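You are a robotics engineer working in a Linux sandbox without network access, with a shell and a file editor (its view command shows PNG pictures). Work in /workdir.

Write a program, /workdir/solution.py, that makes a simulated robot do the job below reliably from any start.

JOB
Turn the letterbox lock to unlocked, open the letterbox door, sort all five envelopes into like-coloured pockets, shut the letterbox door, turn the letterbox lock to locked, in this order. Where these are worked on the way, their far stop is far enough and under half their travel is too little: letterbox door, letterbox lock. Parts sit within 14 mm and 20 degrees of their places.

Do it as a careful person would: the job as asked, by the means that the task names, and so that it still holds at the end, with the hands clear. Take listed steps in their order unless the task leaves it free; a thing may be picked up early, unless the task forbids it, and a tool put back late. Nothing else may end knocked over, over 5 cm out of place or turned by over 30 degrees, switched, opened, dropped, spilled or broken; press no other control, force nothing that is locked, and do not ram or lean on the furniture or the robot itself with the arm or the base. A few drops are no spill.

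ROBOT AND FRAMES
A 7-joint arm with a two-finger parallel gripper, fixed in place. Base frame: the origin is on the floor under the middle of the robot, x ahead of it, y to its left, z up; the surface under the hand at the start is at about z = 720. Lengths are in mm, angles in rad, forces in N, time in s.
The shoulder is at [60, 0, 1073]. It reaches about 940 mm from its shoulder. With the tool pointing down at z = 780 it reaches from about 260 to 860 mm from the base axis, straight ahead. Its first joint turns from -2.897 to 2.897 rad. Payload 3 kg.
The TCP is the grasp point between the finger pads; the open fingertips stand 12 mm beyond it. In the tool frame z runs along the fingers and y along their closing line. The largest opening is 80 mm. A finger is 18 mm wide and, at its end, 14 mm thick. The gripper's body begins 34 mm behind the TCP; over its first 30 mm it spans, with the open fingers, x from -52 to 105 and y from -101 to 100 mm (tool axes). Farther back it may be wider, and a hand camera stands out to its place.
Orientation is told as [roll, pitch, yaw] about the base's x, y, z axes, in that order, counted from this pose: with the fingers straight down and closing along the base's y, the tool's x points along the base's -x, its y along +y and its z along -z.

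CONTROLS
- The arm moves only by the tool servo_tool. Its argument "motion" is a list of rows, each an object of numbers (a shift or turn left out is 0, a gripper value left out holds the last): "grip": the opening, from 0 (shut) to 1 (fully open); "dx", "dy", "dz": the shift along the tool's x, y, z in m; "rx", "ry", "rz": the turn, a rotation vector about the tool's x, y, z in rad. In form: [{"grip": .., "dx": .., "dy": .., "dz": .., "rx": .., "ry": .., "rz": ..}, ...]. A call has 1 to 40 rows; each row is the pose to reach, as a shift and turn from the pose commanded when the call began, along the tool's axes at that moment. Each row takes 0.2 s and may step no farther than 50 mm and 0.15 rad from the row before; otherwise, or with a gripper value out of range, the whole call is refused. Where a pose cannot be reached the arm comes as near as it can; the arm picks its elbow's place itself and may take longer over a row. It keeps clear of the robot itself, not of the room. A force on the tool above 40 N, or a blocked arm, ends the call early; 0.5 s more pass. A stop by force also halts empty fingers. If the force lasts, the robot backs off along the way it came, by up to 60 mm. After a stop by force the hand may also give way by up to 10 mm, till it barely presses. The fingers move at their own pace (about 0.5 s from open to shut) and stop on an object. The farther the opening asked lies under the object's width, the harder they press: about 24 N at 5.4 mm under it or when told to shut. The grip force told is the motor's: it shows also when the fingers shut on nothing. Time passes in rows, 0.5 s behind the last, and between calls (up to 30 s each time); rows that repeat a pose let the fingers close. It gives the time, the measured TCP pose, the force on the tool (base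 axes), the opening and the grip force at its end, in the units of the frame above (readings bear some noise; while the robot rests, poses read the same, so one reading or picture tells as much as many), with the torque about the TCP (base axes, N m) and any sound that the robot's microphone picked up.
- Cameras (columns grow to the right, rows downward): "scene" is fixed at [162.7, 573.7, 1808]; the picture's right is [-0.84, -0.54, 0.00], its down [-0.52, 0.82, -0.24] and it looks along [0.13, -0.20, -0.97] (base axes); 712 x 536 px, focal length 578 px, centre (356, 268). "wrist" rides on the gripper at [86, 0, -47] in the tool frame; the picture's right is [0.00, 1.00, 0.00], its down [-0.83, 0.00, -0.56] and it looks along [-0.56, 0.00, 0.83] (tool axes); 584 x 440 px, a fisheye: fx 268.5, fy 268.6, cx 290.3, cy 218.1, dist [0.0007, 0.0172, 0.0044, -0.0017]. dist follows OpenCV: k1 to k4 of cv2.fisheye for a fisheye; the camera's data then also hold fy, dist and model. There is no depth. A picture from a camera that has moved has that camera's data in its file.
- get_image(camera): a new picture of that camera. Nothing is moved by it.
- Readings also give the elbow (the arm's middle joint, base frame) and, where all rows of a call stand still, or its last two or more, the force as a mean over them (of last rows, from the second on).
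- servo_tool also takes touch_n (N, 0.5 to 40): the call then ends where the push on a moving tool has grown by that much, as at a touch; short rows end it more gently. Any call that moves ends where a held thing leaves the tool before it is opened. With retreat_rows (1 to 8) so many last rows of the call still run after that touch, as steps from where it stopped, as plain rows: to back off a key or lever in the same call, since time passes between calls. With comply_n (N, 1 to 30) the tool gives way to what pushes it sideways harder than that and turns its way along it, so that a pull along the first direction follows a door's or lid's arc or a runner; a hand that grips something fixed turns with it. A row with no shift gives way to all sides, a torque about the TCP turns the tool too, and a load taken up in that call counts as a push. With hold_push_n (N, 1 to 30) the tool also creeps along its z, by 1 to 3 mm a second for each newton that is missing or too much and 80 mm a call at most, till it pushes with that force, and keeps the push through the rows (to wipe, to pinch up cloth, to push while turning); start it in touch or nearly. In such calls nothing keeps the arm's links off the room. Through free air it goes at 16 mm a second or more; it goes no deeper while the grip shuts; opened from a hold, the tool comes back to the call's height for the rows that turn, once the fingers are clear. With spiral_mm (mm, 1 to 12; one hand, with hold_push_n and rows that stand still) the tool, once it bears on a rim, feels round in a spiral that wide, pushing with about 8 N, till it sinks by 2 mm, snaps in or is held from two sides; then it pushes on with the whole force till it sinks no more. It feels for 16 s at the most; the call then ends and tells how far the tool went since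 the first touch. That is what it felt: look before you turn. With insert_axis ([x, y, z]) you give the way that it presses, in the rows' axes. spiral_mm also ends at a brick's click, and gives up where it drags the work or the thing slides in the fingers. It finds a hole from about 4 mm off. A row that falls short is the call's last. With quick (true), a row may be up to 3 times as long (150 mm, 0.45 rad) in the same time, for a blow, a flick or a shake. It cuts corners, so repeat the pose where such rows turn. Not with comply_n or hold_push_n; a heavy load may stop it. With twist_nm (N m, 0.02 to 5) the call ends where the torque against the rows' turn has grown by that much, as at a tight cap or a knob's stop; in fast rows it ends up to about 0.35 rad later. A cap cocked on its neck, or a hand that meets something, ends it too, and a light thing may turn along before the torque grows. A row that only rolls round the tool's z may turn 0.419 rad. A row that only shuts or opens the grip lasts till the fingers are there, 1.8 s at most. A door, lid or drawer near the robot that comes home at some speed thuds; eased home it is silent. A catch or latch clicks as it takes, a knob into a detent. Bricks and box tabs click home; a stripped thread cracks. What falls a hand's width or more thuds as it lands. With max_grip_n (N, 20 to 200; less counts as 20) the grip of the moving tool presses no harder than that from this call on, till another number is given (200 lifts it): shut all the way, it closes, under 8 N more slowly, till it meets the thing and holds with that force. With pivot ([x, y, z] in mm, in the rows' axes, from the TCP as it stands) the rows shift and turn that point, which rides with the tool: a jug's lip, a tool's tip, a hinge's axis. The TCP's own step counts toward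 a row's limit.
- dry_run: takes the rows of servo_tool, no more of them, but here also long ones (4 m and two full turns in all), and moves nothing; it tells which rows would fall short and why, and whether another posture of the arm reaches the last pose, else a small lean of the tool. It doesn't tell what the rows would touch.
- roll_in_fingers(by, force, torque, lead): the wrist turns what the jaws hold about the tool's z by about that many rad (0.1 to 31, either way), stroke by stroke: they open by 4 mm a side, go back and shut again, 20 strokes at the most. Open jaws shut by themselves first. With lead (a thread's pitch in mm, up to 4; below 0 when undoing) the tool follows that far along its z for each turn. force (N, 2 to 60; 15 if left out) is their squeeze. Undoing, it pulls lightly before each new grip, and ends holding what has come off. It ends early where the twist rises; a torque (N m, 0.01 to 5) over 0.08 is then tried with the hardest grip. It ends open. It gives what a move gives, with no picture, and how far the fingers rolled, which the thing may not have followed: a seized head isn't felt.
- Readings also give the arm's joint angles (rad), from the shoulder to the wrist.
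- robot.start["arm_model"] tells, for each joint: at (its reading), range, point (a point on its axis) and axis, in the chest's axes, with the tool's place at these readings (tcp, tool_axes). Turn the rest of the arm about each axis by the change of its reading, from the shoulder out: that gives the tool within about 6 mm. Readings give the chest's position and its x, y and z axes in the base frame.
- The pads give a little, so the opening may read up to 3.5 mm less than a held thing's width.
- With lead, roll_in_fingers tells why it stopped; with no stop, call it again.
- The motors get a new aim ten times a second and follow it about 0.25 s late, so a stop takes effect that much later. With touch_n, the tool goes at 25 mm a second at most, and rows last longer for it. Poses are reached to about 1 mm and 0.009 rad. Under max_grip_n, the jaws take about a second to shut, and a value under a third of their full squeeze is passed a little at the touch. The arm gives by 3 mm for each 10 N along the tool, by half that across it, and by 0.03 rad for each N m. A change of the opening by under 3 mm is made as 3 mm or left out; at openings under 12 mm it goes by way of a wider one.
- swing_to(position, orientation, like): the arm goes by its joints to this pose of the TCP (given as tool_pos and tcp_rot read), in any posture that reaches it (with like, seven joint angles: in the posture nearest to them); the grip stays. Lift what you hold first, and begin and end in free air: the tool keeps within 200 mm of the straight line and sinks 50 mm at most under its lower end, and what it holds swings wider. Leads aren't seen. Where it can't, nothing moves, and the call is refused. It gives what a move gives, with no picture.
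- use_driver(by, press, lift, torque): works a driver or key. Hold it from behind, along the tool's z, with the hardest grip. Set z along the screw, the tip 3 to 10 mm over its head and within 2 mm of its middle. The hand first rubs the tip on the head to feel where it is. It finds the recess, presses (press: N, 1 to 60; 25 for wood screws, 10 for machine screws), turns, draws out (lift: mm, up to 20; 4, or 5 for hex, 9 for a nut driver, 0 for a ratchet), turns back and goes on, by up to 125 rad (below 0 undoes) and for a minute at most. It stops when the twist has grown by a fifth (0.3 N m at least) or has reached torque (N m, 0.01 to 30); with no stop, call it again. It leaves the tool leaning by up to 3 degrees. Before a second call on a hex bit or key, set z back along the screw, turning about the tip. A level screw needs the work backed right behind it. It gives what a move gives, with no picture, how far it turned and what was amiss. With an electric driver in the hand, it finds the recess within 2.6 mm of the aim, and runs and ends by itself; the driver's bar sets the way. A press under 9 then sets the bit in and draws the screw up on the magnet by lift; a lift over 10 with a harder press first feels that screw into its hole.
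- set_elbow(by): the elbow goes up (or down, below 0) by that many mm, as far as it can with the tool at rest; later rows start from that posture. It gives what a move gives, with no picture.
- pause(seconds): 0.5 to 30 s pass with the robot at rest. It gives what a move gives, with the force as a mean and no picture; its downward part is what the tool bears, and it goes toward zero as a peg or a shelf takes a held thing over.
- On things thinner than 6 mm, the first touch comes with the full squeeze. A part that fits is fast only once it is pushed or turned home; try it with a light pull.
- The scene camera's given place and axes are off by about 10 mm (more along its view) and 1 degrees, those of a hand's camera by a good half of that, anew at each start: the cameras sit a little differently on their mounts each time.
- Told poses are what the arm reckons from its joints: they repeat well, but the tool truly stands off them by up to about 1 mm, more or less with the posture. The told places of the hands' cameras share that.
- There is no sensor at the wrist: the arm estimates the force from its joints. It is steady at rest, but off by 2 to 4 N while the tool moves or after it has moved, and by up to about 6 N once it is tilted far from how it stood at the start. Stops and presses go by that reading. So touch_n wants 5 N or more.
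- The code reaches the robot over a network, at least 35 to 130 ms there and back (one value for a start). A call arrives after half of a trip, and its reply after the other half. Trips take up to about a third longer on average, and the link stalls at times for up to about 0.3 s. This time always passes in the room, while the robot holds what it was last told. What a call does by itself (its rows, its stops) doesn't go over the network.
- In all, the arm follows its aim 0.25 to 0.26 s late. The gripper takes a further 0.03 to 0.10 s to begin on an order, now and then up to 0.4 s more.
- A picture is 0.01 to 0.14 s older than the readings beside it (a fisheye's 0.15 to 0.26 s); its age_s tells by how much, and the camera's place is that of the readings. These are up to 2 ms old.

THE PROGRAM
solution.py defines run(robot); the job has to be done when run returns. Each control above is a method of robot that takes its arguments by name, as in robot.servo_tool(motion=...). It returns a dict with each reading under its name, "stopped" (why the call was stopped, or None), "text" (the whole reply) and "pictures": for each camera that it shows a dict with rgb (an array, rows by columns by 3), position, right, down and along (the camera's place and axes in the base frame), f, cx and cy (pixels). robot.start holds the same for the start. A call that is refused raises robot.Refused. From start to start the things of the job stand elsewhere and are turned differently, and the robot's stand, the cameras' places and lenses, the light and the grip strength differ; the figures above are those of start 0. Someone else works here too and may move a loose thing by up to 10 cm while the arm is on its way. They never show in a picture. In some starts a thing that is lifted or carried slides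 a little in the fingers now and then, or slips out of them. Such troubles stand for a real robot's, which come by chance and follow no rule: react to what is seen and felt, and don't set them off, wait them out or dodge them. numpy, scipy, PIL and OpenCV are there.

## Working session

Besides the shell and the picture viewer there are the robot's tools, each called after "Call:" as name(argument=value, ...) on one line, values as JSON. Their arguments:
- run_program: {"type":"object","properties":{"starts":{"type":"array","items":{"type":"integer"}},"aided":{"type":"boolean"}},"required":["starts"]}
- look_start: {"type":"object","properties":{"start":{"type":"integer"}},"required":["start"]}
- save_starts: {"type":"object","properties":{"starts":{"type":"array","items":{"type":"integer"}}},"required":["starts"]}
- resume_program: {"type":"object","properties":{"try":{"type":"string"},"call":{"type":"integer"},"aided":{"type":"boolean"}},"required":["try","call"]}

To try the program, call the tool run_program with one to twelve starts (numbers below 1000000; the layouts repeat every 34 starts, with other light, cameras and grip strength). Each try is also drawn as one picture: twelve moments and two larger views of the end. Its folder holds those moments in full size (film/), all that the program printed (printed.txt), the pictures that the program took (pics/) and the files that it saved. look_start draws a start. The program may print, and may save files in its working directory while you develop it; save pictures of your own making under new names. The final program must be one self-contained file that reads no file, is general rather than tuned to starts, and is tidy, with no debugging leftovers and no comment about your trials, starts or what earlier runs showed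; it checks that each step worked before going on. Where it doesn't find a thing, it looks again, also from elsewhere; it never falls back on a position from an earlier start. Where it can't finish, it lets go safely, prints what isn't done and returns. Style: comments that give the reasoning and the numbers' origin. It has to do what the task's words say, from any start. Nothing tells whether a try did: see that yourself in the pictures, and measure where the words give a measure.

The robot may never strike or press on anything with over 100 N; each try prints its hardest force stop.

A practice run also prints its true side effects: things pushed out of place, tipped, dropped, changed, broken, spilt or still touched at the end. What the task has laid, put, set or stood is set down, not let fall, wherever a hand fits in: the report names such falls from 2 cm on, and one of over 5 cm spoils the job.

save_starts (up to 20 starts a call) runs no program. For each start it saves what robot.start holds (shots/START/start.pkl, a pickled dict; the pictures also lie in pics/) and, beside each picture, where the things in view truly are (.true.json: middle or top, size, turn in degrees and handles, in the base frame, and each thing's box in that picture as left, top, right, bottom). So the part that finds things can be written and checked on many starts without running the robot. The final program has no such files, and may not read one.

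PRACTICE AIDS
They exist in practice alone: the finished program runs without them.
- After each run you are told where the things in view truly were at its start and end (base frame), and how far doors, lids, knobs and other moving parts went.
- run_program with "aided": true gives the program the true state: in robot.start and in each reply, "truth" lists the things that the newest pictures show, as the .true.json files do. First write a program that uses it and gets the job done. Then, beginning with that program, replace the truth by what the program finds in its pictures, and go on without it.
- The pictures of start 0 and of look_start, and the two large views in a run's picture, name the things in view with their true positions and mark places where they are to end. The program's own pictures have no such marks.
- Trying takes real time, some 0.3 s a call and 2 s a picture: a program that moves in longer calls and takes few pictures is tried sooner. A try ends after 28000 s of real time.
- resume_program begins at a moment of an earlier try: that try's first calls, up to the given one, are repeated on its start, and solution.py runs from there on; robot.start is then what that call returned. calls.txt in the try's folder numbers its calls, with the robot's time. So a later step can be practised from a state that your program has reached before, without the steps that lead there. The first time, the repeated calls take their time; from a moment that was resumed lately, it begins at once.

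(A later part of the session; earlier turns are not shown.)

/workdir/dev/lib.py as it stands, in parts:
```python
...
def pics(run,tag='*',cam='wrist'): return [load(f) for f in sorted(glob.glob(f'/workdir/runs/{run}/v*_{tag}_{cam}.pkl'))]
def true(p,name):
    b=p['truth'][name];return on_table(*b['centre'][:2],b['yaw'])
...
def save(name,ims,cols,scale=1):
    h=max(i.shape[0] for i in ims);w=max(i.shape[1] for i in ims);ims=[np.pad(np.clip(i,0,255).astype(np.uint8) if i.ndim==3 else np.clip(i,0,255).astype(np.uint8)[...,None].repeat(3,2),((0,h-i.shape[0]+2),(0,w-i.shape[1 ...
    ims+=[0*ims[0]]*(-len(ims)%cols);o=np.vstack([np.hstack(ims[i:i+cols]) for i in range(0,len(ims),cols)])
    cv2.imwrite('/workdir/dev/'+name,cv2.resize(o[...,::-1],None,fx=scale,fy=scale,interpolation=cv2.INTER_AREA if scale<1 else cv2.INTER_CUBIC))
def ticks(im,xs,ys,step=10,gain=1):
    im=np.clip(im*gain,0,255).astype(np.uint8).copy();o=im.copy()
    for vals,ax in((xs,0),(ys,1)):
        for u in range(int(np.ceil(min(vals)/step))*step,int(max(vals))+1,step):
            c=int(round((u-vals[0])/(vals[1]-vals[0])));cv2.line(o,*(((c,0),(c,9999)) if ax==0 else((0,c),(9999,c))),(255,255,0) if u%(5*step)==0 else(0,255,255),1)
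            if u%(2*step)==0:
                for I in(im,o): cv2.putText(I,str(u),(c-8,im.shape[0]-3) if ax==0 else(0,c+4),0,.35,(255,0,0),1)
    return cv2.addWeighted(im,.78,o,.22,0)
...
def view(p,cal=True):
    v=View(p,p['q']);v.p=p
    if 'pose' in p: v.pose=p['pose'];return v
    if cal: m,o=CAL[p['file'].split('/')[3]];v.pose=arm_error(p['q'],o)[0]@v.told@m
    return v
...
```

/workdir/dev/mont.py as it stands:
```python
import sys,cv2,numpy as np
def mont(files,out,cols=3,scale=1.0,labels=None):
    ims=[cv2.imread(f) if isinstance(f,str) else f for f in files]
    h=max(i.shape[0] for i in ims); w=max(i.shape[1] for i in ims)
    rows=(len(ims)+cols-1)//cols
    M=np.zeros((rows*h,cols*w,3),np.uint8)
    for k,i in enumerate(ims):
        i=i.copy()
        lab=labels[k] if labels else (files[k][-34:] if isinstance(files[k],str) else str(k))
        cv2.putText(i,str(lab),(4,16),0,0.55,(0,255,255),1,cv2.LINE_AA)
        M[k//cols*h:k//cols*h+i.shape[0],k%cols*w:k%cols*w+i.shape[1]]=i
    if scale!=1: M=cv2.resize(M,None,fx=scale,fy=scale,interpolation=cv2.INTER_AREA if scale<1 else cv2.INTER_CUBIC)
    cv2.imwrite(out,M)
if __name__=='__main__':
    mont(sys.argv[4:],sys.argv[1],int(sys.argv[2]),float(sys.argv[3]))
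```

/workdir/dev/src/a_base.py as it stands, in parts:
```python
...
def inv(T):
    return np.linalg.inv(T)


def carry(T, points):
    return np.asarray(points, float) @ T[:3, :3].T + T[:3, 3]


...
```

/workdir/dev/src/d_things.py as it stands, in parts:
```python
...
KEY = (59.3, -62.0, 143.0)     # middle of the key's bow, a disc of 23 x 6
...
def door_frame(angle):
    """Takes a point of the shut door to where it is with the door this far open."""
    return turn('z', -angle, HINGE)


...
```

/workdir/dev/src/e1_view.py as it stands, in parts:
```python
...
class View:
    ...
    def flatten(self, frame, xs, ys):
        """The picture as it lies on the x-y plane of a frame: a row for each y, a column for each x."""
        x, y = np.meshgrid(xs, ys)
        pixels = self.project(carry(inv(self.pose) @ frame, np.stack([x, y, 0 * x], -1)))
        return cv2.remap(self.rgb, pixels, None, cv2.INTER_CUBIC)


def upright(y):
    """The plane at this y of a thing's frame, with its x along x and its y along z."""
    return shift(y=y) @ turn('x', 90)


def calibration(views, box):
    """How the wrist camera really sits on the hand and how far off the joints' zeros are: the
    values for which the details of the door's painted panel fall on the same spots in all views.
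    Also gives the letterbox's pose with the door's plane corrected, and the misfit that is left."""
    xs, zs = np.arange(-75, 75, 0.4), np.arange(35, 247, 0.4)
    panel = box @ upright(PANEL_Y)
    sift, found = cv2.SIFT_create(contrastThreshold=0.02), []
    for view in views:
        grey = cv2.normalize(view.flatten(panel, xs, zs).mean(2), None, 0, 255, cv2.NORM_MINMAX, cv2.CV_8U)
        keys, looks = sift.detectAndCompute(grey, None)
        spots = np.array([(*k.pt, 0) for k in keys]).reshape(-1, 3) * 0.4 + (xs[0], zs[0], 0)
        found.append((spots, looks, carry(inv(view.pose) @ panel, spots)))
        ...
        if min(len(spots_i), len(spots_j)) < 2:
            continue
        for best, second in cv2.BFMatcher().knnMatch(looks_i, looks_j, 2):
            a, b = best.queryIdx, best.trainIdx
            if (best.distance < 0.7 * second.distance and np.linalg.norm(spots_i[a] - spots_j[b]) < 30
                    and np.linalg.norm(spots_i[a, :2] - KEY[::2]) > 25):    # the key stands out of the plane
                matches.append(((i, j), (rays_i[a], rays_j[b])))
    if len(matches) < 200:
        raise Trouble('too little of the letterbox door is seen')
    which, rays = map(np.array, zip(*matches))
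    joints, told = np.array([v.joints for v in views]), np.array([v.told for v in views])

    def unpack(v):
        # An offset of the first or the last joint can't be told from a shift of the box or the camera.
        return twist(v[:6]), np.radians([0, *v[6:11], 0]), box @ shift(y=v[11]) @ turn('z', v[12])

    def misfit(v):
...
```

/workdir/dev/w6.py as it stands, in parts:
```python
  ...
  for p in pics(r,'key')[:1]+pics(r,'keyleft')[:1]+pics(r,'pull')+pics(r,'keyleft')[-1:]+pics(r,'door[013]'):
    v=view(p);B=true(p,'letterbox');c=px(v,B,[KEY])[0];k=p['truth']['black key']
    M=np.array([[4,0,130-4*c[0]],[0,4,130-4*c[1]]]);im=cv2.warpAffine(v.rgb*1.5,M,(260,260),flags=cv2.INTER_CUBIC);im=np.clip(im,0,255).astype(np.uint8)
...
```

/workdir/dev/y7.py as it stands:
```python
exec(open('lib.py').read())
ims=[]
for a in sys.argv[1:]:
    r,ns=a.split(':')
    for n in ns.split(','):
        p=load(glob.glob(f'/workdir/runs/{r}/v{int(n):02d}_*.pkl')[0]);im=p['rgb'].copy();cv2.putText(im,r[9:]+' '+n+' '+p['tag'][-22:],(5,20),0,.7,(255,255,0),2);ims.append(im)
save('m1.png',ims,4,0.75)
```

View /workdir/dev/m1.png

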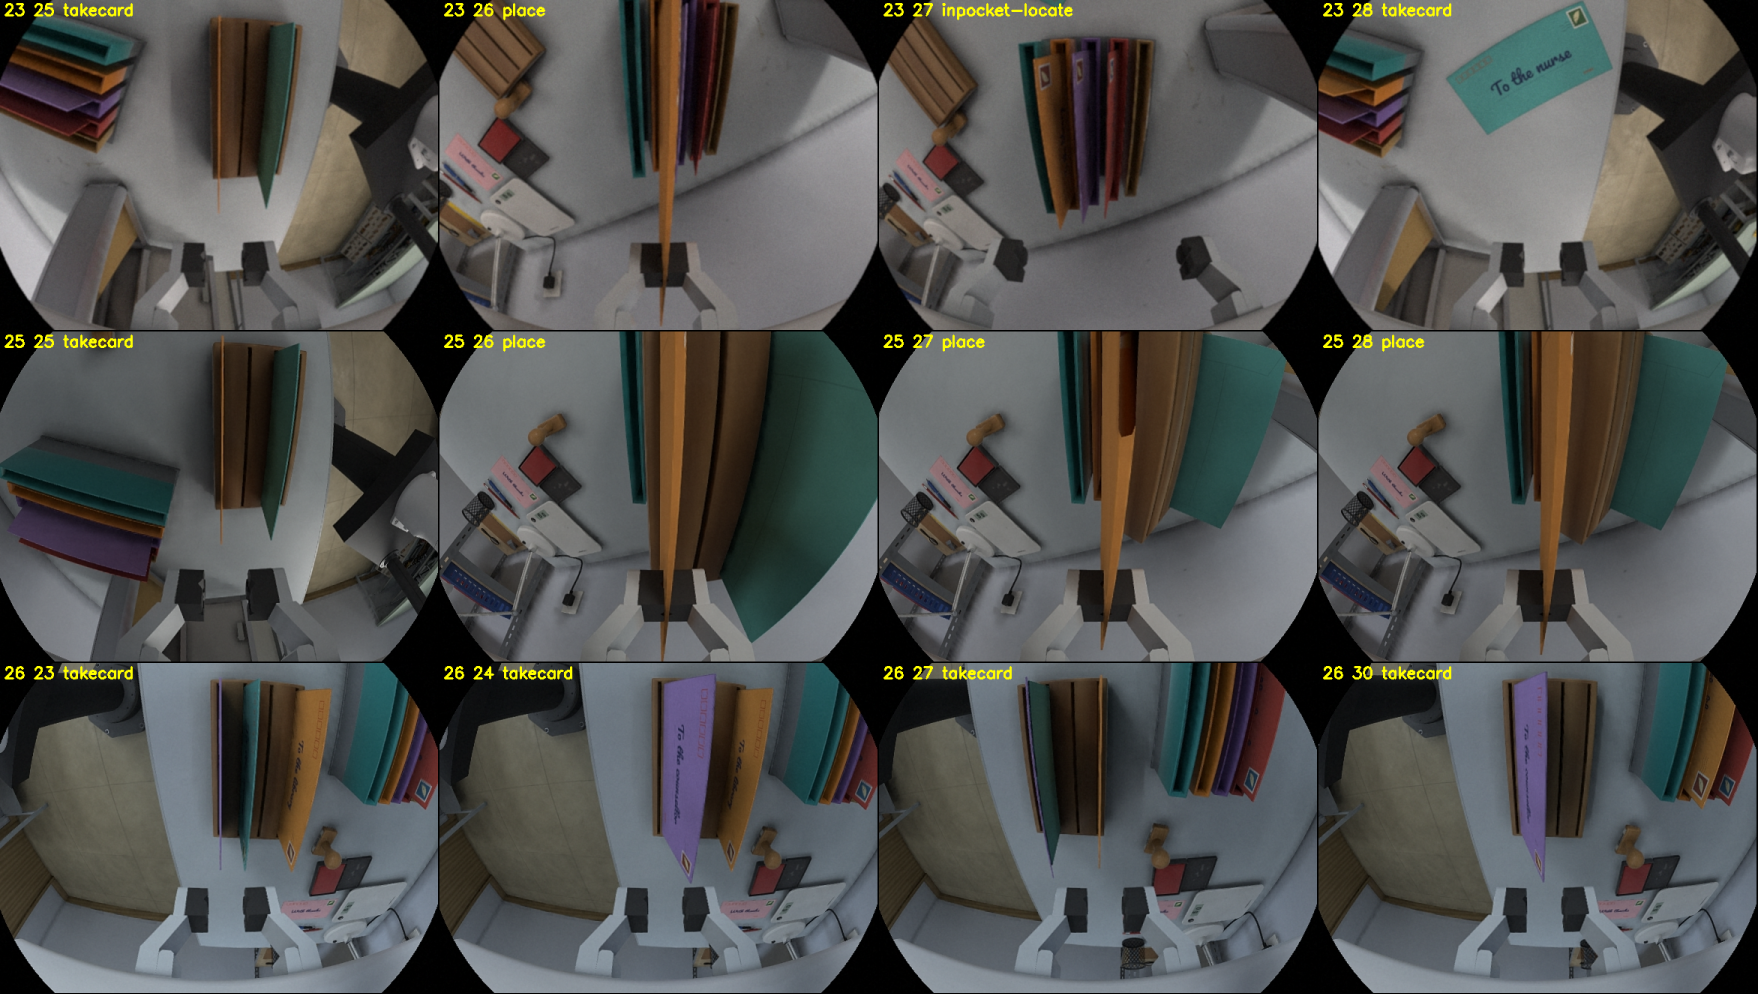

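```bash
cd /workdir/runs/032_start26; grep -n 'left the' calls.txt | cut -c1-200; n=$(grep -n 'left the' calls.txt | tail -1 | cut -d: -f1); sed -n "$((n-9)),$((n+1))p" calls.txt | cut -c1-220; ls film; head -5 calls.txt | cut -c1-200; cd ../../dev; python y7.py 032_start24:41,42,44,45,48,51,54,57
```

```text
00_0s.png
01_22s.png
02_45s.png
03_81s.png
04_105s.png
05_138s.png
06_175s.png
07_227s.png
08_284s.png
09_394s.png
10_488s.png
11_579s.png
1 1.2 s servo_tool
2 2.8 s swing_to
3 4.4 s swing_to
4 5.6 s pause
5 5.7 s get_imagesed: invalid option -- '9'
Usage: sed [OPTION]... {script-only-if-no-other-script} [input-file]...

  -n, --quiet, --silent
                 suppress automatic printing of pattern space
      --debug
                 annotate program execution
  -e script, --expression=script
                 add the script to the commands to be executed
  -f script-file, --file=script-file
                 add the contents of script-file to the commands to be executed
  --follow-symlinks
                 follow symlinks when processing in place
  -i[SUFFIX], --in-place[=SUFFIX]
                 edit files in place (makes backup if SUFFIX supplied)
  -l N, --line-length=N
                 specify the desired line-wrap length for the 'l' command
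  --posix
                 disable all GNU extensions.
  -E, -r, --regexp-extended
                 use extended regular expressions in the script
                 (for portability use POSIX -E).
  -s, --separate
                 consider files as separate rather than as a single,
                 continuous long stream.
      --sandbox
                 operate in sandbox mode (disable e/r/w commands).
  -u, --unbuffered
                 load minimal amounts of data from the input files and flush
                 the output buffers more often
  -z, --null-data
                 separate lines by NUL characters
      --help     display this help and exit
      --version  output version information and exit

If no -e, --expression, -f, or --file option is given, then the first
non-option argument is taken as the sed script to interpret.  All
remaining arguments are names of input files; if no input files are
specified, then the standard input is read.

GNU sed home page: <https://www.gnu.org/software/sed/>.
General help using GNU software: <https://www.gnu.org/gethelp/>.
Traceback (most recent call last):
  File "/workdir/dev/y7.py", line 6, in <module>
    p=load(glob.glob(f'/workdir/runs/{r}/v{int(n):02d}_*.pkl')[0]);im=p['rgb'].copy();cv2.putText(im,r[9:]+' '+n+' '+p['tag'][-22:],(5,20),0,.7,(255,255,0),2);ims.append(im)
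           ~~~~~~~~~~~~~~~~~~~~~~~~~~~~~~~~~~~~~~~~~~~~~~~~~~~^^^
IndexError: list index out of range
```

View /workdir/dev/m1.png

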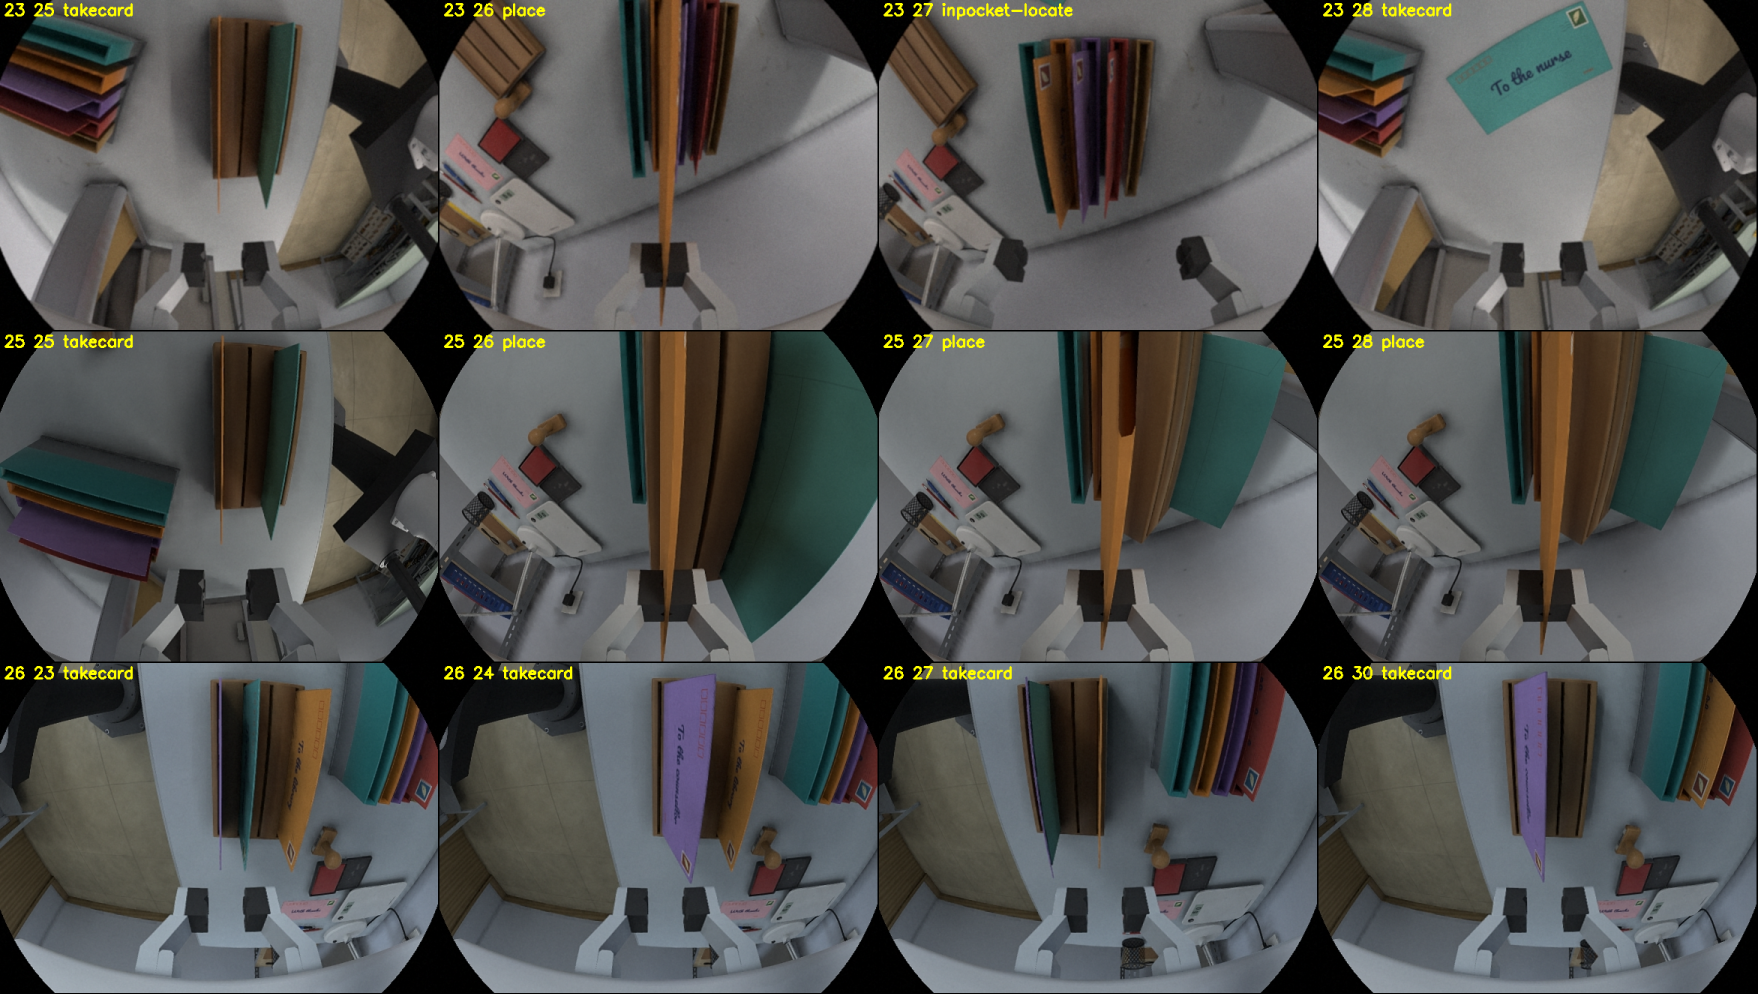

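```bash
cd /workdir/runs/032_start26; grep -E 'look|STOP' log.txt | grep -B3 -A1 'STOP steep' | cut -c1-90; awk '$2>395 && $2<450' calls.txt | tr '\n' ';' | sed 's/ s / /g; s/servo_tool/sv/g'; ls ../032_start24/*seekey*png | tail -9; cd ../../dev; cat > y8.py <<'E'
exec(open('lib.py').read())
ims=[]
for r in ('032_start24','032_start27'):
  for p in pics(r,'*seekey')[3:]:
    T=true(p,'letterbox')@door_frame(p['truth']['letterbox door']['now']);v=view(p)
    xs,zs=np.arange(35,85,.25),np.arange(168,118,-.25);im=ticks(v.flatten(T@upright(KEY[1]),xs,zs),xs,zs,gain=1.4)
    k=p['truth'].get('black key');c=carry(inv(T),k['centre']) if k else 0;cv2.putText(im,f"{p['file'].split('/')[-1][:3]} {p['truth']['letterbox lock']['now']} {c}",(2,12),0,.38,(255,255,0),1);ims.append(im)
save('m1.png',ims,7,1.2)
E
python y8.py
```

```text
look v36_takeletter t426 op79.6 box[409.0, 703.0, 866.0] -70.0 0 door 111.8 lock 87.8
look v37_takeletter-locate t436 op79.6 box[409.0, 703.0, 866.0] -70.0 0 door 111.8 lock 87
look v38_takeletter t443 op79.6 box[409.0, 703.0, 866.0] -70.0 0 door 111.8 lock 87.8
STOP steepen_grip.travel.<genexpr>.swing.f the held thing left the tool; the commanded pos
look v39_inpocket-locate t488 op80.1 box[409.0, 703.0, 866.0] -71.0 0 door 111.8 lock 87.8
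246 395.6 swing_to;247 396.8 swing_to;248 398.1 pause;249 398.1 get_image;250 401.0 swing_to;251 402.5 swing_to;252 403.9 swing_to;253 405.2 swing_to;254 406.4 pause;255 406.5 get_image;256 410.6 sv;257 415.8 sv;258 417.3 sv;259 420.5 sv;260 422.9 sv;261 425.1 sv;262 426.3 pause;263 426.4 get_image;264 427.8 sv;265 429.9 swing_to;266 431.4 swing_to;267 432.8 swing_to;268 434.2 swing_to;269 435.5 pause;270 435.5 get_image;271 437.9 swing_to;272 440.1 swing_to;273 441.7 swing_to;274 443.0 pause;275 443.0 get_image;276 445.5 sv;277 447.4 sv;278 449.8 sv;../032_start24/v42_setlock-seekey_wrist.png
../032_start24/v44_setlock-seekey_wrist.png
../032_start24/v45_setlock-seekey_wrist.png
../032_start24/v47_setlock-seekey_wrist.png
../032_start24/v49_setlock-seekey_wrist.png
../032_start24/v50_setlock-seekey_wrist.png
../032_start24/v52_setlock-seekey_wrist.png
../032_start24/v54_setlock-seekey_wrist.png
../032_start24/v55_setlock-seekey_wrist.png
```

View /workdir/dev/m1.png

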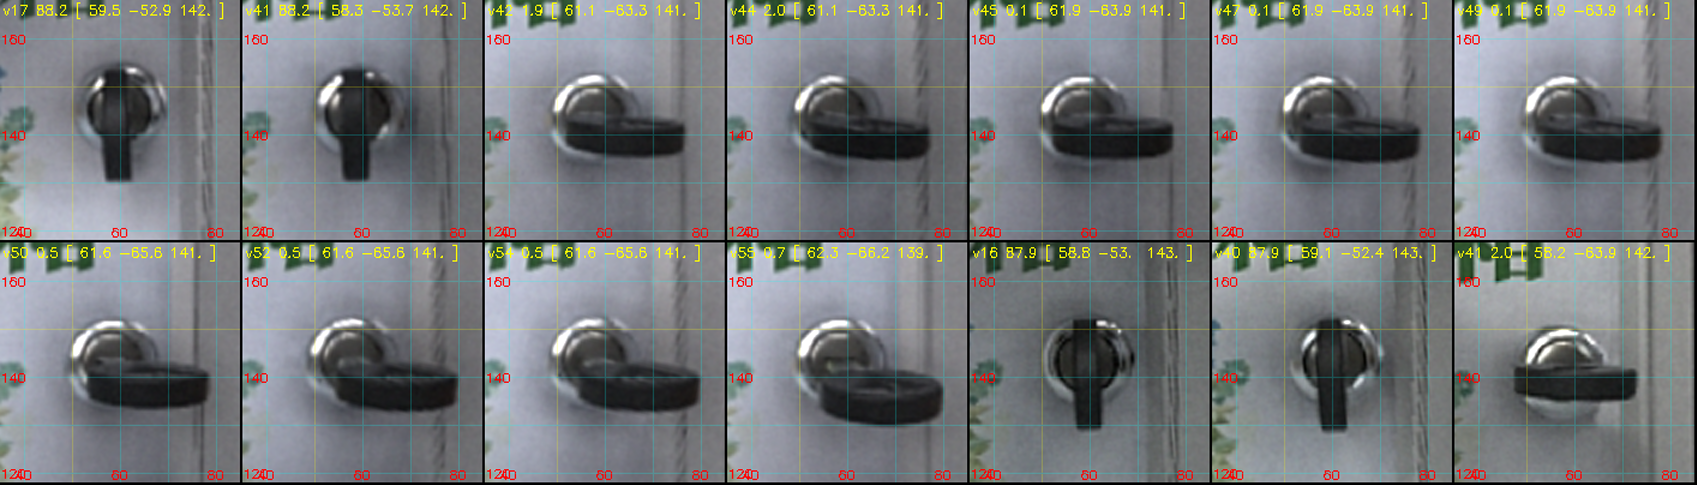

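```bash
cd /workdir/runs/032_start26; awk '$2>443 && $2<490' calls.txt | tr '\n' ';' | sed 's/ s / /g; s/servo_tool/sv/g'; grep -A8 v38_ log.txt | cut -c1-150; cd ../../dev; python - <<'E'
import cv2,numpy as np
a=[cv2.imread(f'/workdir/runs/032_start26/film/{n}.png') for n in('09_394s','10_488s')];print(a[0].shape);cv2.imwrite('m1.png',np.hstack(a))
E
```

```text
276 445.5 sv;277 447.4 sv;278 449.8 sv;279 456.0 sv;280 457.8 sv;281 462.5 sv;282 465.1 sv;283 473.0 swing_to;284 474.6 sv;285 476.4 sv;286 478.5 swing_to;287 480.1 swing_to;288 481.7 swing_to;289 483.3 swing_to;290 484.9 swing_to;291 486.4 swing_to;292 487.7 pause;293 487.7 get_image;294 489.9 sv;look v38_takeletter t443 op79.6 box[409.0, 703.0, 866.0] -70.0 0 door 111.8 lock 87.8
  fit see_letter 0.16
  fit see_letter 0.74
  see_letter True corner[  1.7 -92.5 224.2] err[-0.8 -2.7 -0.9] tilt 108 lean 17.8 slew 30.4
  way brown 2.5 (1, (180, 12.5, 16))
STOP steepen_grip.travel.<genexpr>.swing.f the held thing left the tool; the commanded pose is now the measured one [-0.8, 0.4, 2.8] [76.1, 551.8, 105
TROUBLE  steepen_grip it slipped out of the fingers 0.74
look v39_inpocket-locate t488 op80.1 box[409.0, 703.0, 866.0] -71.0 0 door 111.8 lock 87.8
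  measure rack q0.61 moved 0.5 err[2.4 0.4 0. ] 0.1 door 112.0
(400, 640, 3)
```

View /workdir/dev/m1.png

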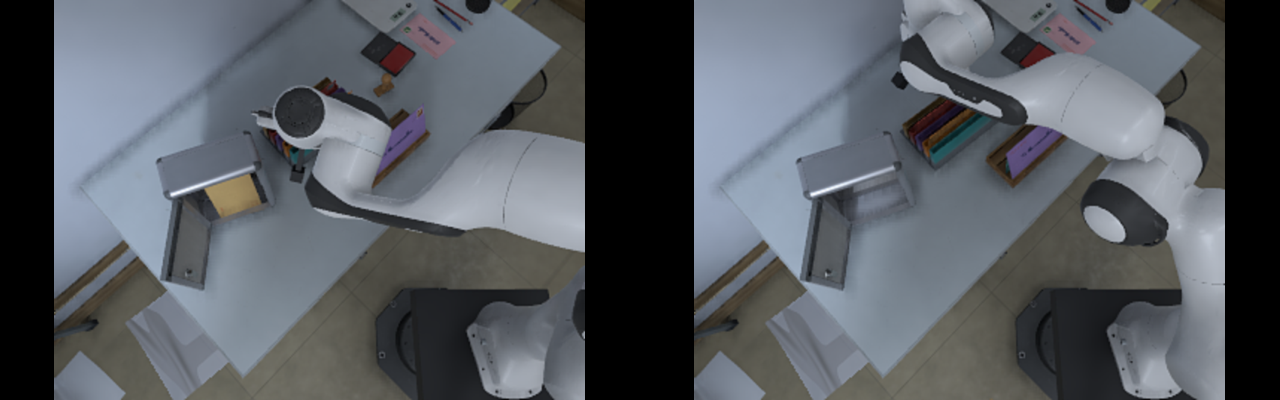

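```bash
cd /workdir/dev; wc -l src/*.py; cat src/a_base.py src/b_plan.py
```

```text
   99 src/a_base.py
  207 src/b_plan.py
  111 src/c_arm.py
   61 src/d_things.py
  145 src/e1_view.py
  130 src/e2_looks.py
  125 src/f_strokes.py
  488 src/g_job.py
   83 src/z_debug.py
 1449 total
"""Unlock and open the letterbox, sort five envelopes by colour, shut and lock it again.

Lengths are in mm. Angles are in degrees, but for the arm's joints (rad). A pose is a 4 x 4
matrix. Each thing has a frame of its own on the table top, in which its measures are given.
"""
from contextlib import suppress

import cv2
import numpy as np
from scipy.ndimage import map_coordinates
from scipy.optimize import least_squares, minimize
from scipy.spatial.transform import Rotation

TABLE = 720.0


class Trouble(Exception):
    """A step did not work out."""


# ------------------------------------------------------------------ poses

def shift(x=0.0, y=0.0, z=0.0):
    T = np.eye(4)
    T[:3, 3] = x, y, z
    return T


def turn(axis, angle, through=(0, 0, 0)):
    """A turn about the line along 'x', 'y' or 'z' that goes through the given point."""
    T = np.eye(4)
    T[:3, :3] = Rotation.from_euler(axis, angle, degrees=True).as_matrix()
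    T[:3, 3] = through - T[:3, :3] @ through
    return T


def twist(v):
    """The pose for a shift v[:3] and a rotation vector v[3:6] in degrees; also for many rows."""
    v = np.array(v, float)
    T = np.zeros(v.shape[:-1] + (4, 4))
    T[..., :3, :3] = Rotation.from_rotvec(v[..., 3:6], degrees=True).as_matrix()
    T[..., :3, 3], T[..., 3, 3] = v[..., :3], 1
    return T


def on_table(x, y, yaw):
    return shift(x, y, TABLE) @ turn('z', yaw)


def yaw_of(T):
    return np.degrees(np.arctan2(T[1, 0], T[0, 0]))


def inv(T):
    return np.linalg.inv(T)


def carry(T, points):
    return np.asarray(points, float) @ T[:3, :3].T + T[:3, 3]


def apart(A, B):
    """Distance and angle between two poses."""
    angle = Rotation.from_matrix(A[:3, :3].T @ B[:3, :3]).magnitude()
    return np.linalg.norm(A[:3, 3] - B[:3, 3]), np.degrees(angle)


def between(A, B, t):
    spin = Rotation.from_matrix(A[:3, :3].T @ B[:3, :3]).as_rotvec(degrees=True)
    T = A @ twist([0, 0, 0, *(spin * t)])
    T[:3, 3] += (B[:3, 3] - A[:3, 3]) * t
    return T


def subdivide(poses, step, angle):
    """The poses after the first, with as many between them as keep each step this small."""
    out = []
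    for A, B in zip(poses, poses[1:]):
        d, a = apart(A, B)
        n = max(1, int(np.ceil(max(d / step, a / angle))))
        out += [between(A, B, (i + 1) / n) for i in range(n)]
    return out


def hand(position, yaw, pitch, roll):
    """A tool pose. With all angles 0 the fingers point along +y with the camera below them;
    yaw turns them to the left, pitch lowers them, and roll turns about them."""
    level = turn('x', -90) @ turn('z', 90)
    return shift(*position) @ turn('z', yaw) @ turn('x', -pitch) @ level @ turn('z', roll)


def drawn_back(T, by):
    return T @ shift(z=-by)


def raised(T, by):
    return shift(z=by) @ T


# ------------------------------------------------------------------ arm model and planning

# Link lengths and twists (a, d, sign of alpha) that reproduce robot.start['arm_model'], with the
# signs and zeros of its joint readings.
LINKS = ((0, 333, 0), (0, 0, -1), (0, 316, 1), (82.5, 0, 1), (-82.5, 384, -1), (0, 0, 1), (88, 0, 1))
JOINT_SIGN = np.array([1, 1, 1, -1, 1, -1, 1.0])
JOINT_ZERO = np.array([0, 0, 0, 0, 0, np.pi, np.pi / 4])
LOWER = np.array([-2.862, -1.727, -2.862, 0.105, -2.862, -0.575, -3.647])
UPPER = np.array([2.862, 1.727, 2.862, 3.036, 2.862, 3.124, 2.076])
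ARM_FOOT = shift(60, 0, 740)
FLANGE_TO_TCP = shift(z=207) @ turn('z', 135)
FLANGE, HAND, FINGERS, NONE = 7, 8, 9, 10    # parts of the robot, numbered on from the links

# Balls that cover the robot's outline as the scene camera shows it: link, x, y, z, radius.
BALLS = np.array(
    [(0, 0, 0, 60, 95), (0, -70, 0, 50, 80), (1, 0, -80, 0, 60), (1, 0, -30, 0, 60),
     (1, 0, 0, -120, 60), (1, 0, 0, -170, 60), (2, 0, 0, 30, 60), (2, 0, 0, 80, 60),
     (2, 0, -120, 0, 60), (2, 0, -170, 0, 60), (3, 0, 0, -60, 55), (3, 0, 0, -100, 60),
     (3, 80, 60, 0, 55), (3, 80, 20, 0, 55), (4, 0, 0, 20, 55), (4, 0, 0, 60, 55),
     (4, -80, 95, 0, 60), (4, -80, 60, 0, 55), (5, 0, 55, 0, 55), (5, 0, 80, 0, 50),
     (5, 0, 0, -220, 60), (5, 0, 45, -175, 50), (5, 0, 75, -135, 38), (5, 0, 88, -95, 36),
     (5, 0, 92, -55, 38), (6, 0, 0, 0, 52), (6, 45, 10, 0, 50), (6, 88, 35, 0, 50),
     (6, 88, -15, 0, 48), (7, 0, 0, 70, 46), (7, 25, 45, 82, 25), (7, 45, 25, 82, 25),
     (7, 42, 62, 85, 22), (7, 62, 42, 85, 22)]
    + [(HAND, 0, y, -53, 21) for y in np.linspace(-84, 84, 9)]           # gripper body, front
    + [(HAND, 0, y, -88, 30) for y in np.linspace(-74, 74, 7)]           # gripper body, rear
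    + [(HAND, x, y, z, 13) for x, z in ((93, -54), (103, -68), (86, -68)) for y in (-5, 5)]
    + [(HAND, 58, 0, -86, 14), (HAND, -36, 0, -60, 22)]                  # camera arm, side box
    + [(FINGERS, 0, y, z, r) for y in (-48, -16, 16, 48) for z, r in ((0, 14), (-22, 18))])

POLE = (-170, 180)    # where the scene camera's pole stands on the robot's own pedestal
ROOM = 1010           # the wall and the desk's lamp are a metre or more from the base
CEILING = 1600        # the scene camera hangs above this


def link_frames(q):
    """For each posture (row of q) the frames of the foot, the seven links and the tool."""
    angle = np.atleast_2d(q) * JOINT_SIGN + JOINT_ZERO
    c, s = np.cos(angle), np.sin(angle)
    F = np.empty((len(angle), 9, 4, 4))
    F[:, 0] = ARM_FOOT
    A = np.zeros((len(angle), 4, 4))
    A[:, 3, 3] = 1
    for i, (a, d, sin_a) in enumerate(LINKS):
        cos_a = 1 - abs(sin_a)
        A[:, 0, 0], A[:, 0, 1], A[:, 0, 3] = c[:, i], -s[:, i], a
        A[:, 1, 0], A[:, 1, 1], A[:, 1, 2:] = s[:, i] * cos_a, c[:, i] * cos_a, (-sin_a, -sin_a * d)
        A[:, 2, 0], A[:, 2, 1], A[:, 2, 2:] = s[:, i] * sin_a, c[:, i] * sin_a, (cos_a, cos_a * d)
        F[:, i + 1] = F[:, i] @ A
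    F[:, HAND] = F[:, 7] @ FLANGE_TO_TCP
    return F


def jacobian(F):
    """With 300 mm weighed like one radian."""
    axes = F[:, 1:8, :3, 2] * JOINT_SIGN[:, None]
    levers = F[:, HAND:, :3, 3] - F[:, 1:8, :3, 3]
    return np.concatenate([np.cross(axes, levers) / 300, axes], 2).transpose(0, 2, 1)


def solve_joints(T, q, rounds, margin):
    """Moves each posture to the pose T by the least joint motion, as the robot's own servo does.
    Gives the postures that got there and their indices."""
    for i in range(rounds + 1):
        F = link_frames(q)
        spin = Rotation.from_matrix(T[:3, :3] @ F[:, HAND, :3, :3].transpose(0, 2, 1)).as_rotvec()
        error = np.c_[(T[:3, 3] - F[:, HAND, :3, 3]) / 300, spin]
        size = np.linalg.norm(error, axis=1)
        if i == rounds or size.max() < 1e-3:
            break
        J = jacobian(F)
        Jt = J.transpose(0, 2, 1)
        damping = (1e-4 + 0.03 * size[:, None, None] ** 2) * np.eye(6)
        dq = (Jt @ np.linalg.solve(J @ Jt + damping, error[..., None]))[..., 0]
        dq *= 0.5 / np.maximum(np.abs(dq).max(1, keepdims=True), 0.5)
        q = np.clip(q + dq, LOWER + margin, UPPER - margin)
    good = np.flatnonzero(size < 4e-3)
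    return q[good], good


def block(frame, low, high, near=NONE):
    """An obstacle. The robot's parts from number near on may come close to it, to work there."""
    low, high = np.array(low, float), np.array(high, float)
    return frame @ shift(*(low + high) / 2), (high - low) / 2, near


def distance_to(obstacle, points):
    frame, half, _ = obstacle
    d = np.abs((points - frame[:3, 3]) @ frame[:3, :3]) - half
    return np.linalg.norm(np.maximum(d, 0), axis=-1) + np.minimum(d.max(-1), 0)


def clearance(q, obstacles, load=()):
    """For each posture, the gaps to the room, to each obstacle and to the robot itself.
    The load is points in the tool's frame that outline what the hand holds."""
    balls = np.vstack([BALLS] + [(FINGERS, *point, 4) for point in load])
    link, radius = balls[:, 0].astype(int), balls[:, 4]
    F = link_frames(q)[:, np.minimum(link, HAND)]
    P = np.einsum('nsij,sj->nsi', F[..., :3, :3], balls[:, 1:4]) + F[..., :3, 3]
    moving = link >= 3
    gaps = [(np.minimum.reduce([ROOM - np.hypot(P[..., 0], P[..., 1]), CEILING - P[..., 2],
                                np.linalg.norm(P[..., :2] - POLE, axis=2) - 35]) - radius)[:, moving]]
    for obstacle in obstacles:
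        part = moving & (link < obstacle[2])
        gaps.append(distance_to(obstacle, P[:, part]) - radius[part])
    forearm = (link == 4) | (link == 5) & (balls[:, 3] < 0)
    for a, b, spare in ((link <= 2, link >= 5, -15), (forearm, link >= HAND, 10)):
        d = np.linalg.norm(P[:, a, None] - P[:, None, b], axis=3) - radius[a, None] - radius[b]
        gaps.append(d.min(2) + spare)
    return np.transpose([g.min(1) for g in gaps])


def best_posture(path, obstacles, now, load=()):
    """The posture at the path's first pose from which the servo runs the whole path best: clear
    of everything, off the joint limits and off singular postures. Gives its merit (below 0: not
    to be used) and the posture."""
    rng = np.random.default_rng(0)
    heading = np.arctan2(path[0][1, 3], path[0][0, 3] - ARM_FOOT[0, 3])
    upright = np.array([heading, 0.3, 0, 1.9, 0, 0.9, -0.8])
    seeds = np.vstack([now, upright + rng.normal(0, 1, (40, 7)) * [.2, .2, .2, .2, .2, .2, 1.5],
                       upright + rng.normal(0, 1, (240, 7)) * [.8, .4, 1.1, .4, 1.8, .6, 1.7]])
    q, _ = solve_joints(path[0], np.clip(seeds, LOWER, UPPER), 35, 0.15)
    q = q[np.unique((q / 0.1).round(), axis=0, return_index=True)[1]]
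    runs = q[:, None]
    for T in subdivide(path, 30, 6):
        if not len(runs):
            break
        q, good = solve_joints(T, runs[:, -1], 8, 0.04)
        smooth = np.abs(q - runs[good, -1]).max(1) < 0.4
        runs = np.concatenate([runs[good], q[:, None]], 1)[smooth]
    if not len(runs):
        return -np.inf, None
    each = runs.reshape(-1, 7)
    gap = clearance(each, obstacles, load).reshape(len(runs), -1).min(1)
    margin = np.minimum(runs - LOWER, UPPER - runs).min((1, 2))
    agility = np.linalg.svd(jacobian(link_frames(each)), compute_uv=False)[:, -1]
    agility = agility.reshape(len(runs), -1).min(1)
    merit = (2 * np.sqrt(np.clip(gap / 40, 0, 1)) + 1.5 * np.sqrt(np.minimum(margin / 0.4, 1))
             + np.minimum(agility / 0.2, 1) + np.where(gap < 2, gap - 10, 0)
             - 0.06 * np.linalg.norm(runs[:, 0] - now, axis=1)
             - 0.06 * np.linalg.norm(runs[:, 0] - upright, axis=1))
    return merit.max(), runs[merit.argmax(), 0]


def find_route(a, b, obstacles, load, rng, room=35.0, direct=True):
    """Postures to go through, on straight lines in joint space, to get from a to b."""
    def gaps(q):
        """swing_to refuses a nearly straight elbow (0.47 rad), so that counts as an obstacle."""
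        q = np.atleast_2d(q)
        return np.c_[clearance(q, obstacles, load), 100 * (q[:, 3] - 0.65)]

    at_ends = gaps([a, b])

    def advance(u, v):
        """How far from u toward v the way is free. Near an end of the route that has less room
        than is wanted, it is enough to be gaining on that."""
        q = np.linspace(u, v, int(np.abs(v - u).max() / 0.04) + 2)
        gained = [gap - 3 + room * np.abs(q - end).max(1, keepdims=True) for end, gap in zip((a, b), at_ends)]
        tight = np.flatnonzero((gaps(q) < np.minimum(np.minimum(*gained), room)).any(1))
        return q[max(tight[0] - 2, 0)] if len(tight) else v

    def grow(tree, toward):
        """Extends the tree toward a posture. Only roomy postures are kept to grow on from."""
        way = min(tree, key=lambda way: np.linalg.norm(way[-1] - toward) * rng.uniform(1, 1.5))
        way = way + [advance(way[-1], toward)]
        if gaps(way[-1]).min() > room + 10:
            tree.append(way)
        return way

    def escape(end):
        """Small steps from an end of the route that each gain as much room as they can."""
        tree = [[end]]
        for _ in range(10):
            here = tree[-1][-1]
            steps = np.clip(here + rng.normal(0, 0.1, (150, 7)), LOWER + 0.03, UPPER - 0.03)
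            step = steps[gaps(steps).min(1).argmax()]
            if advance(here, step) is step:
                tree.append(tree[-1] + [step])
        return tree

    if direct and advance(a, b) is b:
        return [b]
    # One tree grows from each end toward random postures, ever farther afield, till they meet.
    trees = escape(a), escape(b)
    for i in range(200):
        aims = a + (b - a) * rng.uniform() + rng.normal(0, min(0.2 + i / 50, 1.2), (10, 7))
        aims = np.clip(aims, LOWER + 0.15, UPPER - 0.15)
        one = grow(trees[i % 2], aims[gaps(aims).min(1).argmax()])
        other = grow(trees[1 - i % 2], one[-1])
        if other[-1] is one[-1]:
            way = (one + other[-2::-1])[::1 - i % 2 * 2]
            route = [a]
            while len(way) > 1:    # leave out the corners that are not needed
                last = len(way) - 1 if direct or len(route) > 1 else len(way) - 2
                far = next((k for k in range(last, 1, -1) if advance(way[0], way[k]) is way[k]), 1)
                way = way[far:]
                route.append(way[0])
            return route[1:]
    if room > 15:
        return find_route(a, b, obstacles, load, rng, room - 12, direct)
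    raise Trouble('no free way for the arm')



def arm_error(q, offsets):
    """What takes the told pose of the hand to the true one, if the joints' zeros are off."""
    return link_frames(q + offsets)[:, HAND] @ inv(link_frames(q)[:, HAND])
```

```bash
cd /workdir/dev; cat src/c_arm.py src/d_things.py
```

```text
# ------------------------------------------------------------------ driving the arm

TOOL_AT_REST = np.diag([-1.0, 1, -1])    # the tool's axes when tcp_rot reads zero


class Arm:
    """Drives the arm in true poses, that is with the offsets of its joints allowed for."""

    def __init__(self, robot):
        self.robot = robot
        self.reply = robot.start
        self.offsets = np.zeros(7)
        self.ordered = self.told    # the pose last commanded: servo rows count from there
        self.load = ()              # outline of what the fingers hold, in the tool's frame
        self.rng = np.random.default_rng(0)

    @property
    def joints(self):
        return np.array(self.reply['joint angles'])

    @property
    def opening(self):
        return self.reply['opening']

    @property
    def told(self):
        T = shift(*self.reply['tool_pos'])
        T[:3, :3] = Rotation.from_euler('xyz', self.reply['tcp_rot']).as_matrix() @ TOOL_AT_REST
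        return T

    @property
    def error(self):
        return arm_error(self.joints, self.offsets)[0]

    @property
    def pose(self):
        return self.error @ self.ordered

    def move(self, poses, step=25, **options):
        """Runs straight from pose to pose at step mm a row. Gives True if a touch that was asked
        for with touch_n ended the move; any other stop or shortfall is trouble."""
        todo = subdivide([self.pose] + list(poses), step, min(7.5, 0.5 * step + 0.5))
        for first in range(0, len(todo), 40):
            q, rows = self.joints[None], []
            for T in todo[first:first + 40]:
                q = np.vstack([solve_joints(T, q, 5, 0)[0], q])[:1]    # about where the joints will be
                goal = inv(arm_error(q, self.offsets)[0]) @ T
                D = inv(self.ordered) @ goal
                values = [*D[:3, 3] / 1000, *Rotation.from_matrix(D[:3, :3]).as_rotvec()]
                rows.append(dict(zip(('dx', 'dy', 'dz', 'rx', 'ry', 'rz'), map(float, values))))
            self.reply = self.robot.servo_tool(motion=rows, **options)
            distance, angle = apart(goal, self.told)
            if self.reply['stopped'] or distance > 6 or angle > 3:
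                if self.halted() and 'touch_n' in options:
                    return True
                raise Trouble('the arm stopped short: %s' % (self.reply['stopped'] or 'out of reach'))
            self.ordered = goal
        return False

    def halted(self):
        """Takes stock after a call that did not get there. Gives the robot's reason, if any."""
        self.ordered = self.told
        if 'left the tool' in (self.reply['stopped'] or ''):
            self.load = ()
            raise Trouble('it slipped out of the fingers')
        return self.reply['stopped']

    def grip(self, opening):
        self.reply = self.robot.servo_tool(motion=[{'grip': opening / 80}] * 4)
        if self.reply['stopped']:
            self.halted()

    def travel(self, goal, obstacles):
        """Goes to a posture. swing_to picks its own way, so it is given short hops."""
        for attempt in range(6):
            last = self.joints
            hops = []
            for via in find_route(last, goal, obstacles, self.load, self.rng, direct=attempt < 2):
                hops += list(np.linspace(last, via, int(np.abs(via - last).max() / 0.6) + 2)[1:])
                last = via
            if all(self.swing(q) for q in hops):
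                return
        raise Trouble('the arm does not take the posture asked for')

    def swing(self, q):
        """Gives whether the arm got into this posture."""
        T = link_frames(q)[0, HAND]
        angles = Rotation.from_matrix(T[:3, :3] @ TOOL_AT_REST).as_euler('xyz')
        try:
            self.reply = self.robot.swing_to(position=T[:3, 3].tolist(), orientation=angles.tolist(),
                                             like=q.tolist())
        except self.robot.Refused:
            return False
        if self.reply['stopped']:
            raise Trouble('the arm stopped short: %s' % self.halted())
        self.ordered = T if apart(T, self.told)[0] < 4 else self.told
        return np.abs(q - self.joints).max() < 0.3

    def choose(self, paths, obstacles, enough):
        """Of paths that would all do, given in the order of liking, the best one's merit and
        index and the posture to start it in (None if the arm can run none of them)."""
        best = (0, None, None)
        for i, path in enumerate(paths):
            merit, q = best_posture(path, obstacles, self.joints, self.load)
            if merit - 0.03 * i > best[0]:
                best = (merit - 0.03 * i, i, q)
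            if merit > enough:
                break
        return best


# ------------------------------------------------------------------ the things
# Their measures are taken from calibrated pictures of the wrist camera.

# Letterbox: x to the right, y inward, z up from the middle of its foot. It stands loose and is
# so light that a push of 2 N slides it, so every stroke on it has to follow its parts exactly.
BOX, RACK, STAND = 'letterbox', 'rack', 'stand'
BOX_TOP = 292.0
HINGE = (-86.0, -44.7, 0.0)
DOOR_STOP = 112.0
PANEL_Y = -47.0                # the door's painted panel
KEY = (59.3, -62.0, 143.0)     # middle of the key's bow, a disc of 23 x 6
LOCKED, UNLOCKED = 0.0, 90.0   # the bow lies level, or stands upright
KEY_PLAY = 13.0                # the key winds up this far before the lock follows it
LETTER = (230.0, 120.0)        # the brown envelope in it; it stands on a short edge

# Rack: x along the pockets, y from the lowest pocket to the highest.
POCKETS = ('brown', 'red', 'purple', 'orange', 'teal')
POCKET_Y = dict(zip(POCKETS, -54.0 + 32 * np.arange(5)))
POCKET_RIM = dict(zip(POCKETS, 72.0 + 10 * np.arange(5)))
POCKET_LENGTH, POCKET_WIDTH, POCKET_DEPTH = 238.0, 14.0, 60.0    # inside

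# Stand: x along its slots, y the way the envelopes in them lean. These four are stiff: "cards".
SLOTS = ('purple', 'teal', 'red', 'orange')
SLOT_Y = dict(zip(SLOTS, -48.0 + 32 * np.arange(4)))
STAND_TOP = 36.0
CARD = (220.0, 110.0)
CARD_PIVOT, CARD_TOP, CARD_LEAN = 21.0, 116.0, 5.0    # they lean about the slot's middle


def size_of(colour):
    return CARD if colour in SLOTS else LETTER


def door_frame(angle):
    """Takes a point of the shut door to where it is with the door this far open."""
    return turn('z', -angle, HINGE)


def card_in_slot(colour):
    """The middle of a card's top edge in the stand's frame."""
    return shift(0, SLOT_Y[colour], CARD_PIVOT) @ turn('x', -CARD_LEAN) @ shift(z=CARD_TOP - CARD_PIVOT)


def letter_frame(corner, slew, lean):
    """The letter in the box by its top right corner: x along its top edge, y up its length, z out
    of its front. Slew brings its right edge forward, lean its top."""
    return shift(*corner) @ turn('z', -slew) @ turn('x', 90 + lean)


# It leans on the back wall. Pulled forward from the far left, it comes to rest across the corner
# by the hinge, with its top right corner out of the box.
LETTER_AT_BACK = letter_frame((68, 47, 220), 0, -20)
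LETTER_TIPPED = letter_frame((-2, -92, 222), 32, 18)


def outline(x0, x1, y0, y1, step=25):
    corners = np.array([(x0, y0, 0), (x1, y0, 0), (x1, y1, 0), (x0, y1, 0)], float)
    return np.vstack([np.linspace(a, b, int(np.linalg.norm(b - a) / step) + 1, endpoint=False)
                      for a, b in zip(corners, np.roll(corners, -1, 0))])
```

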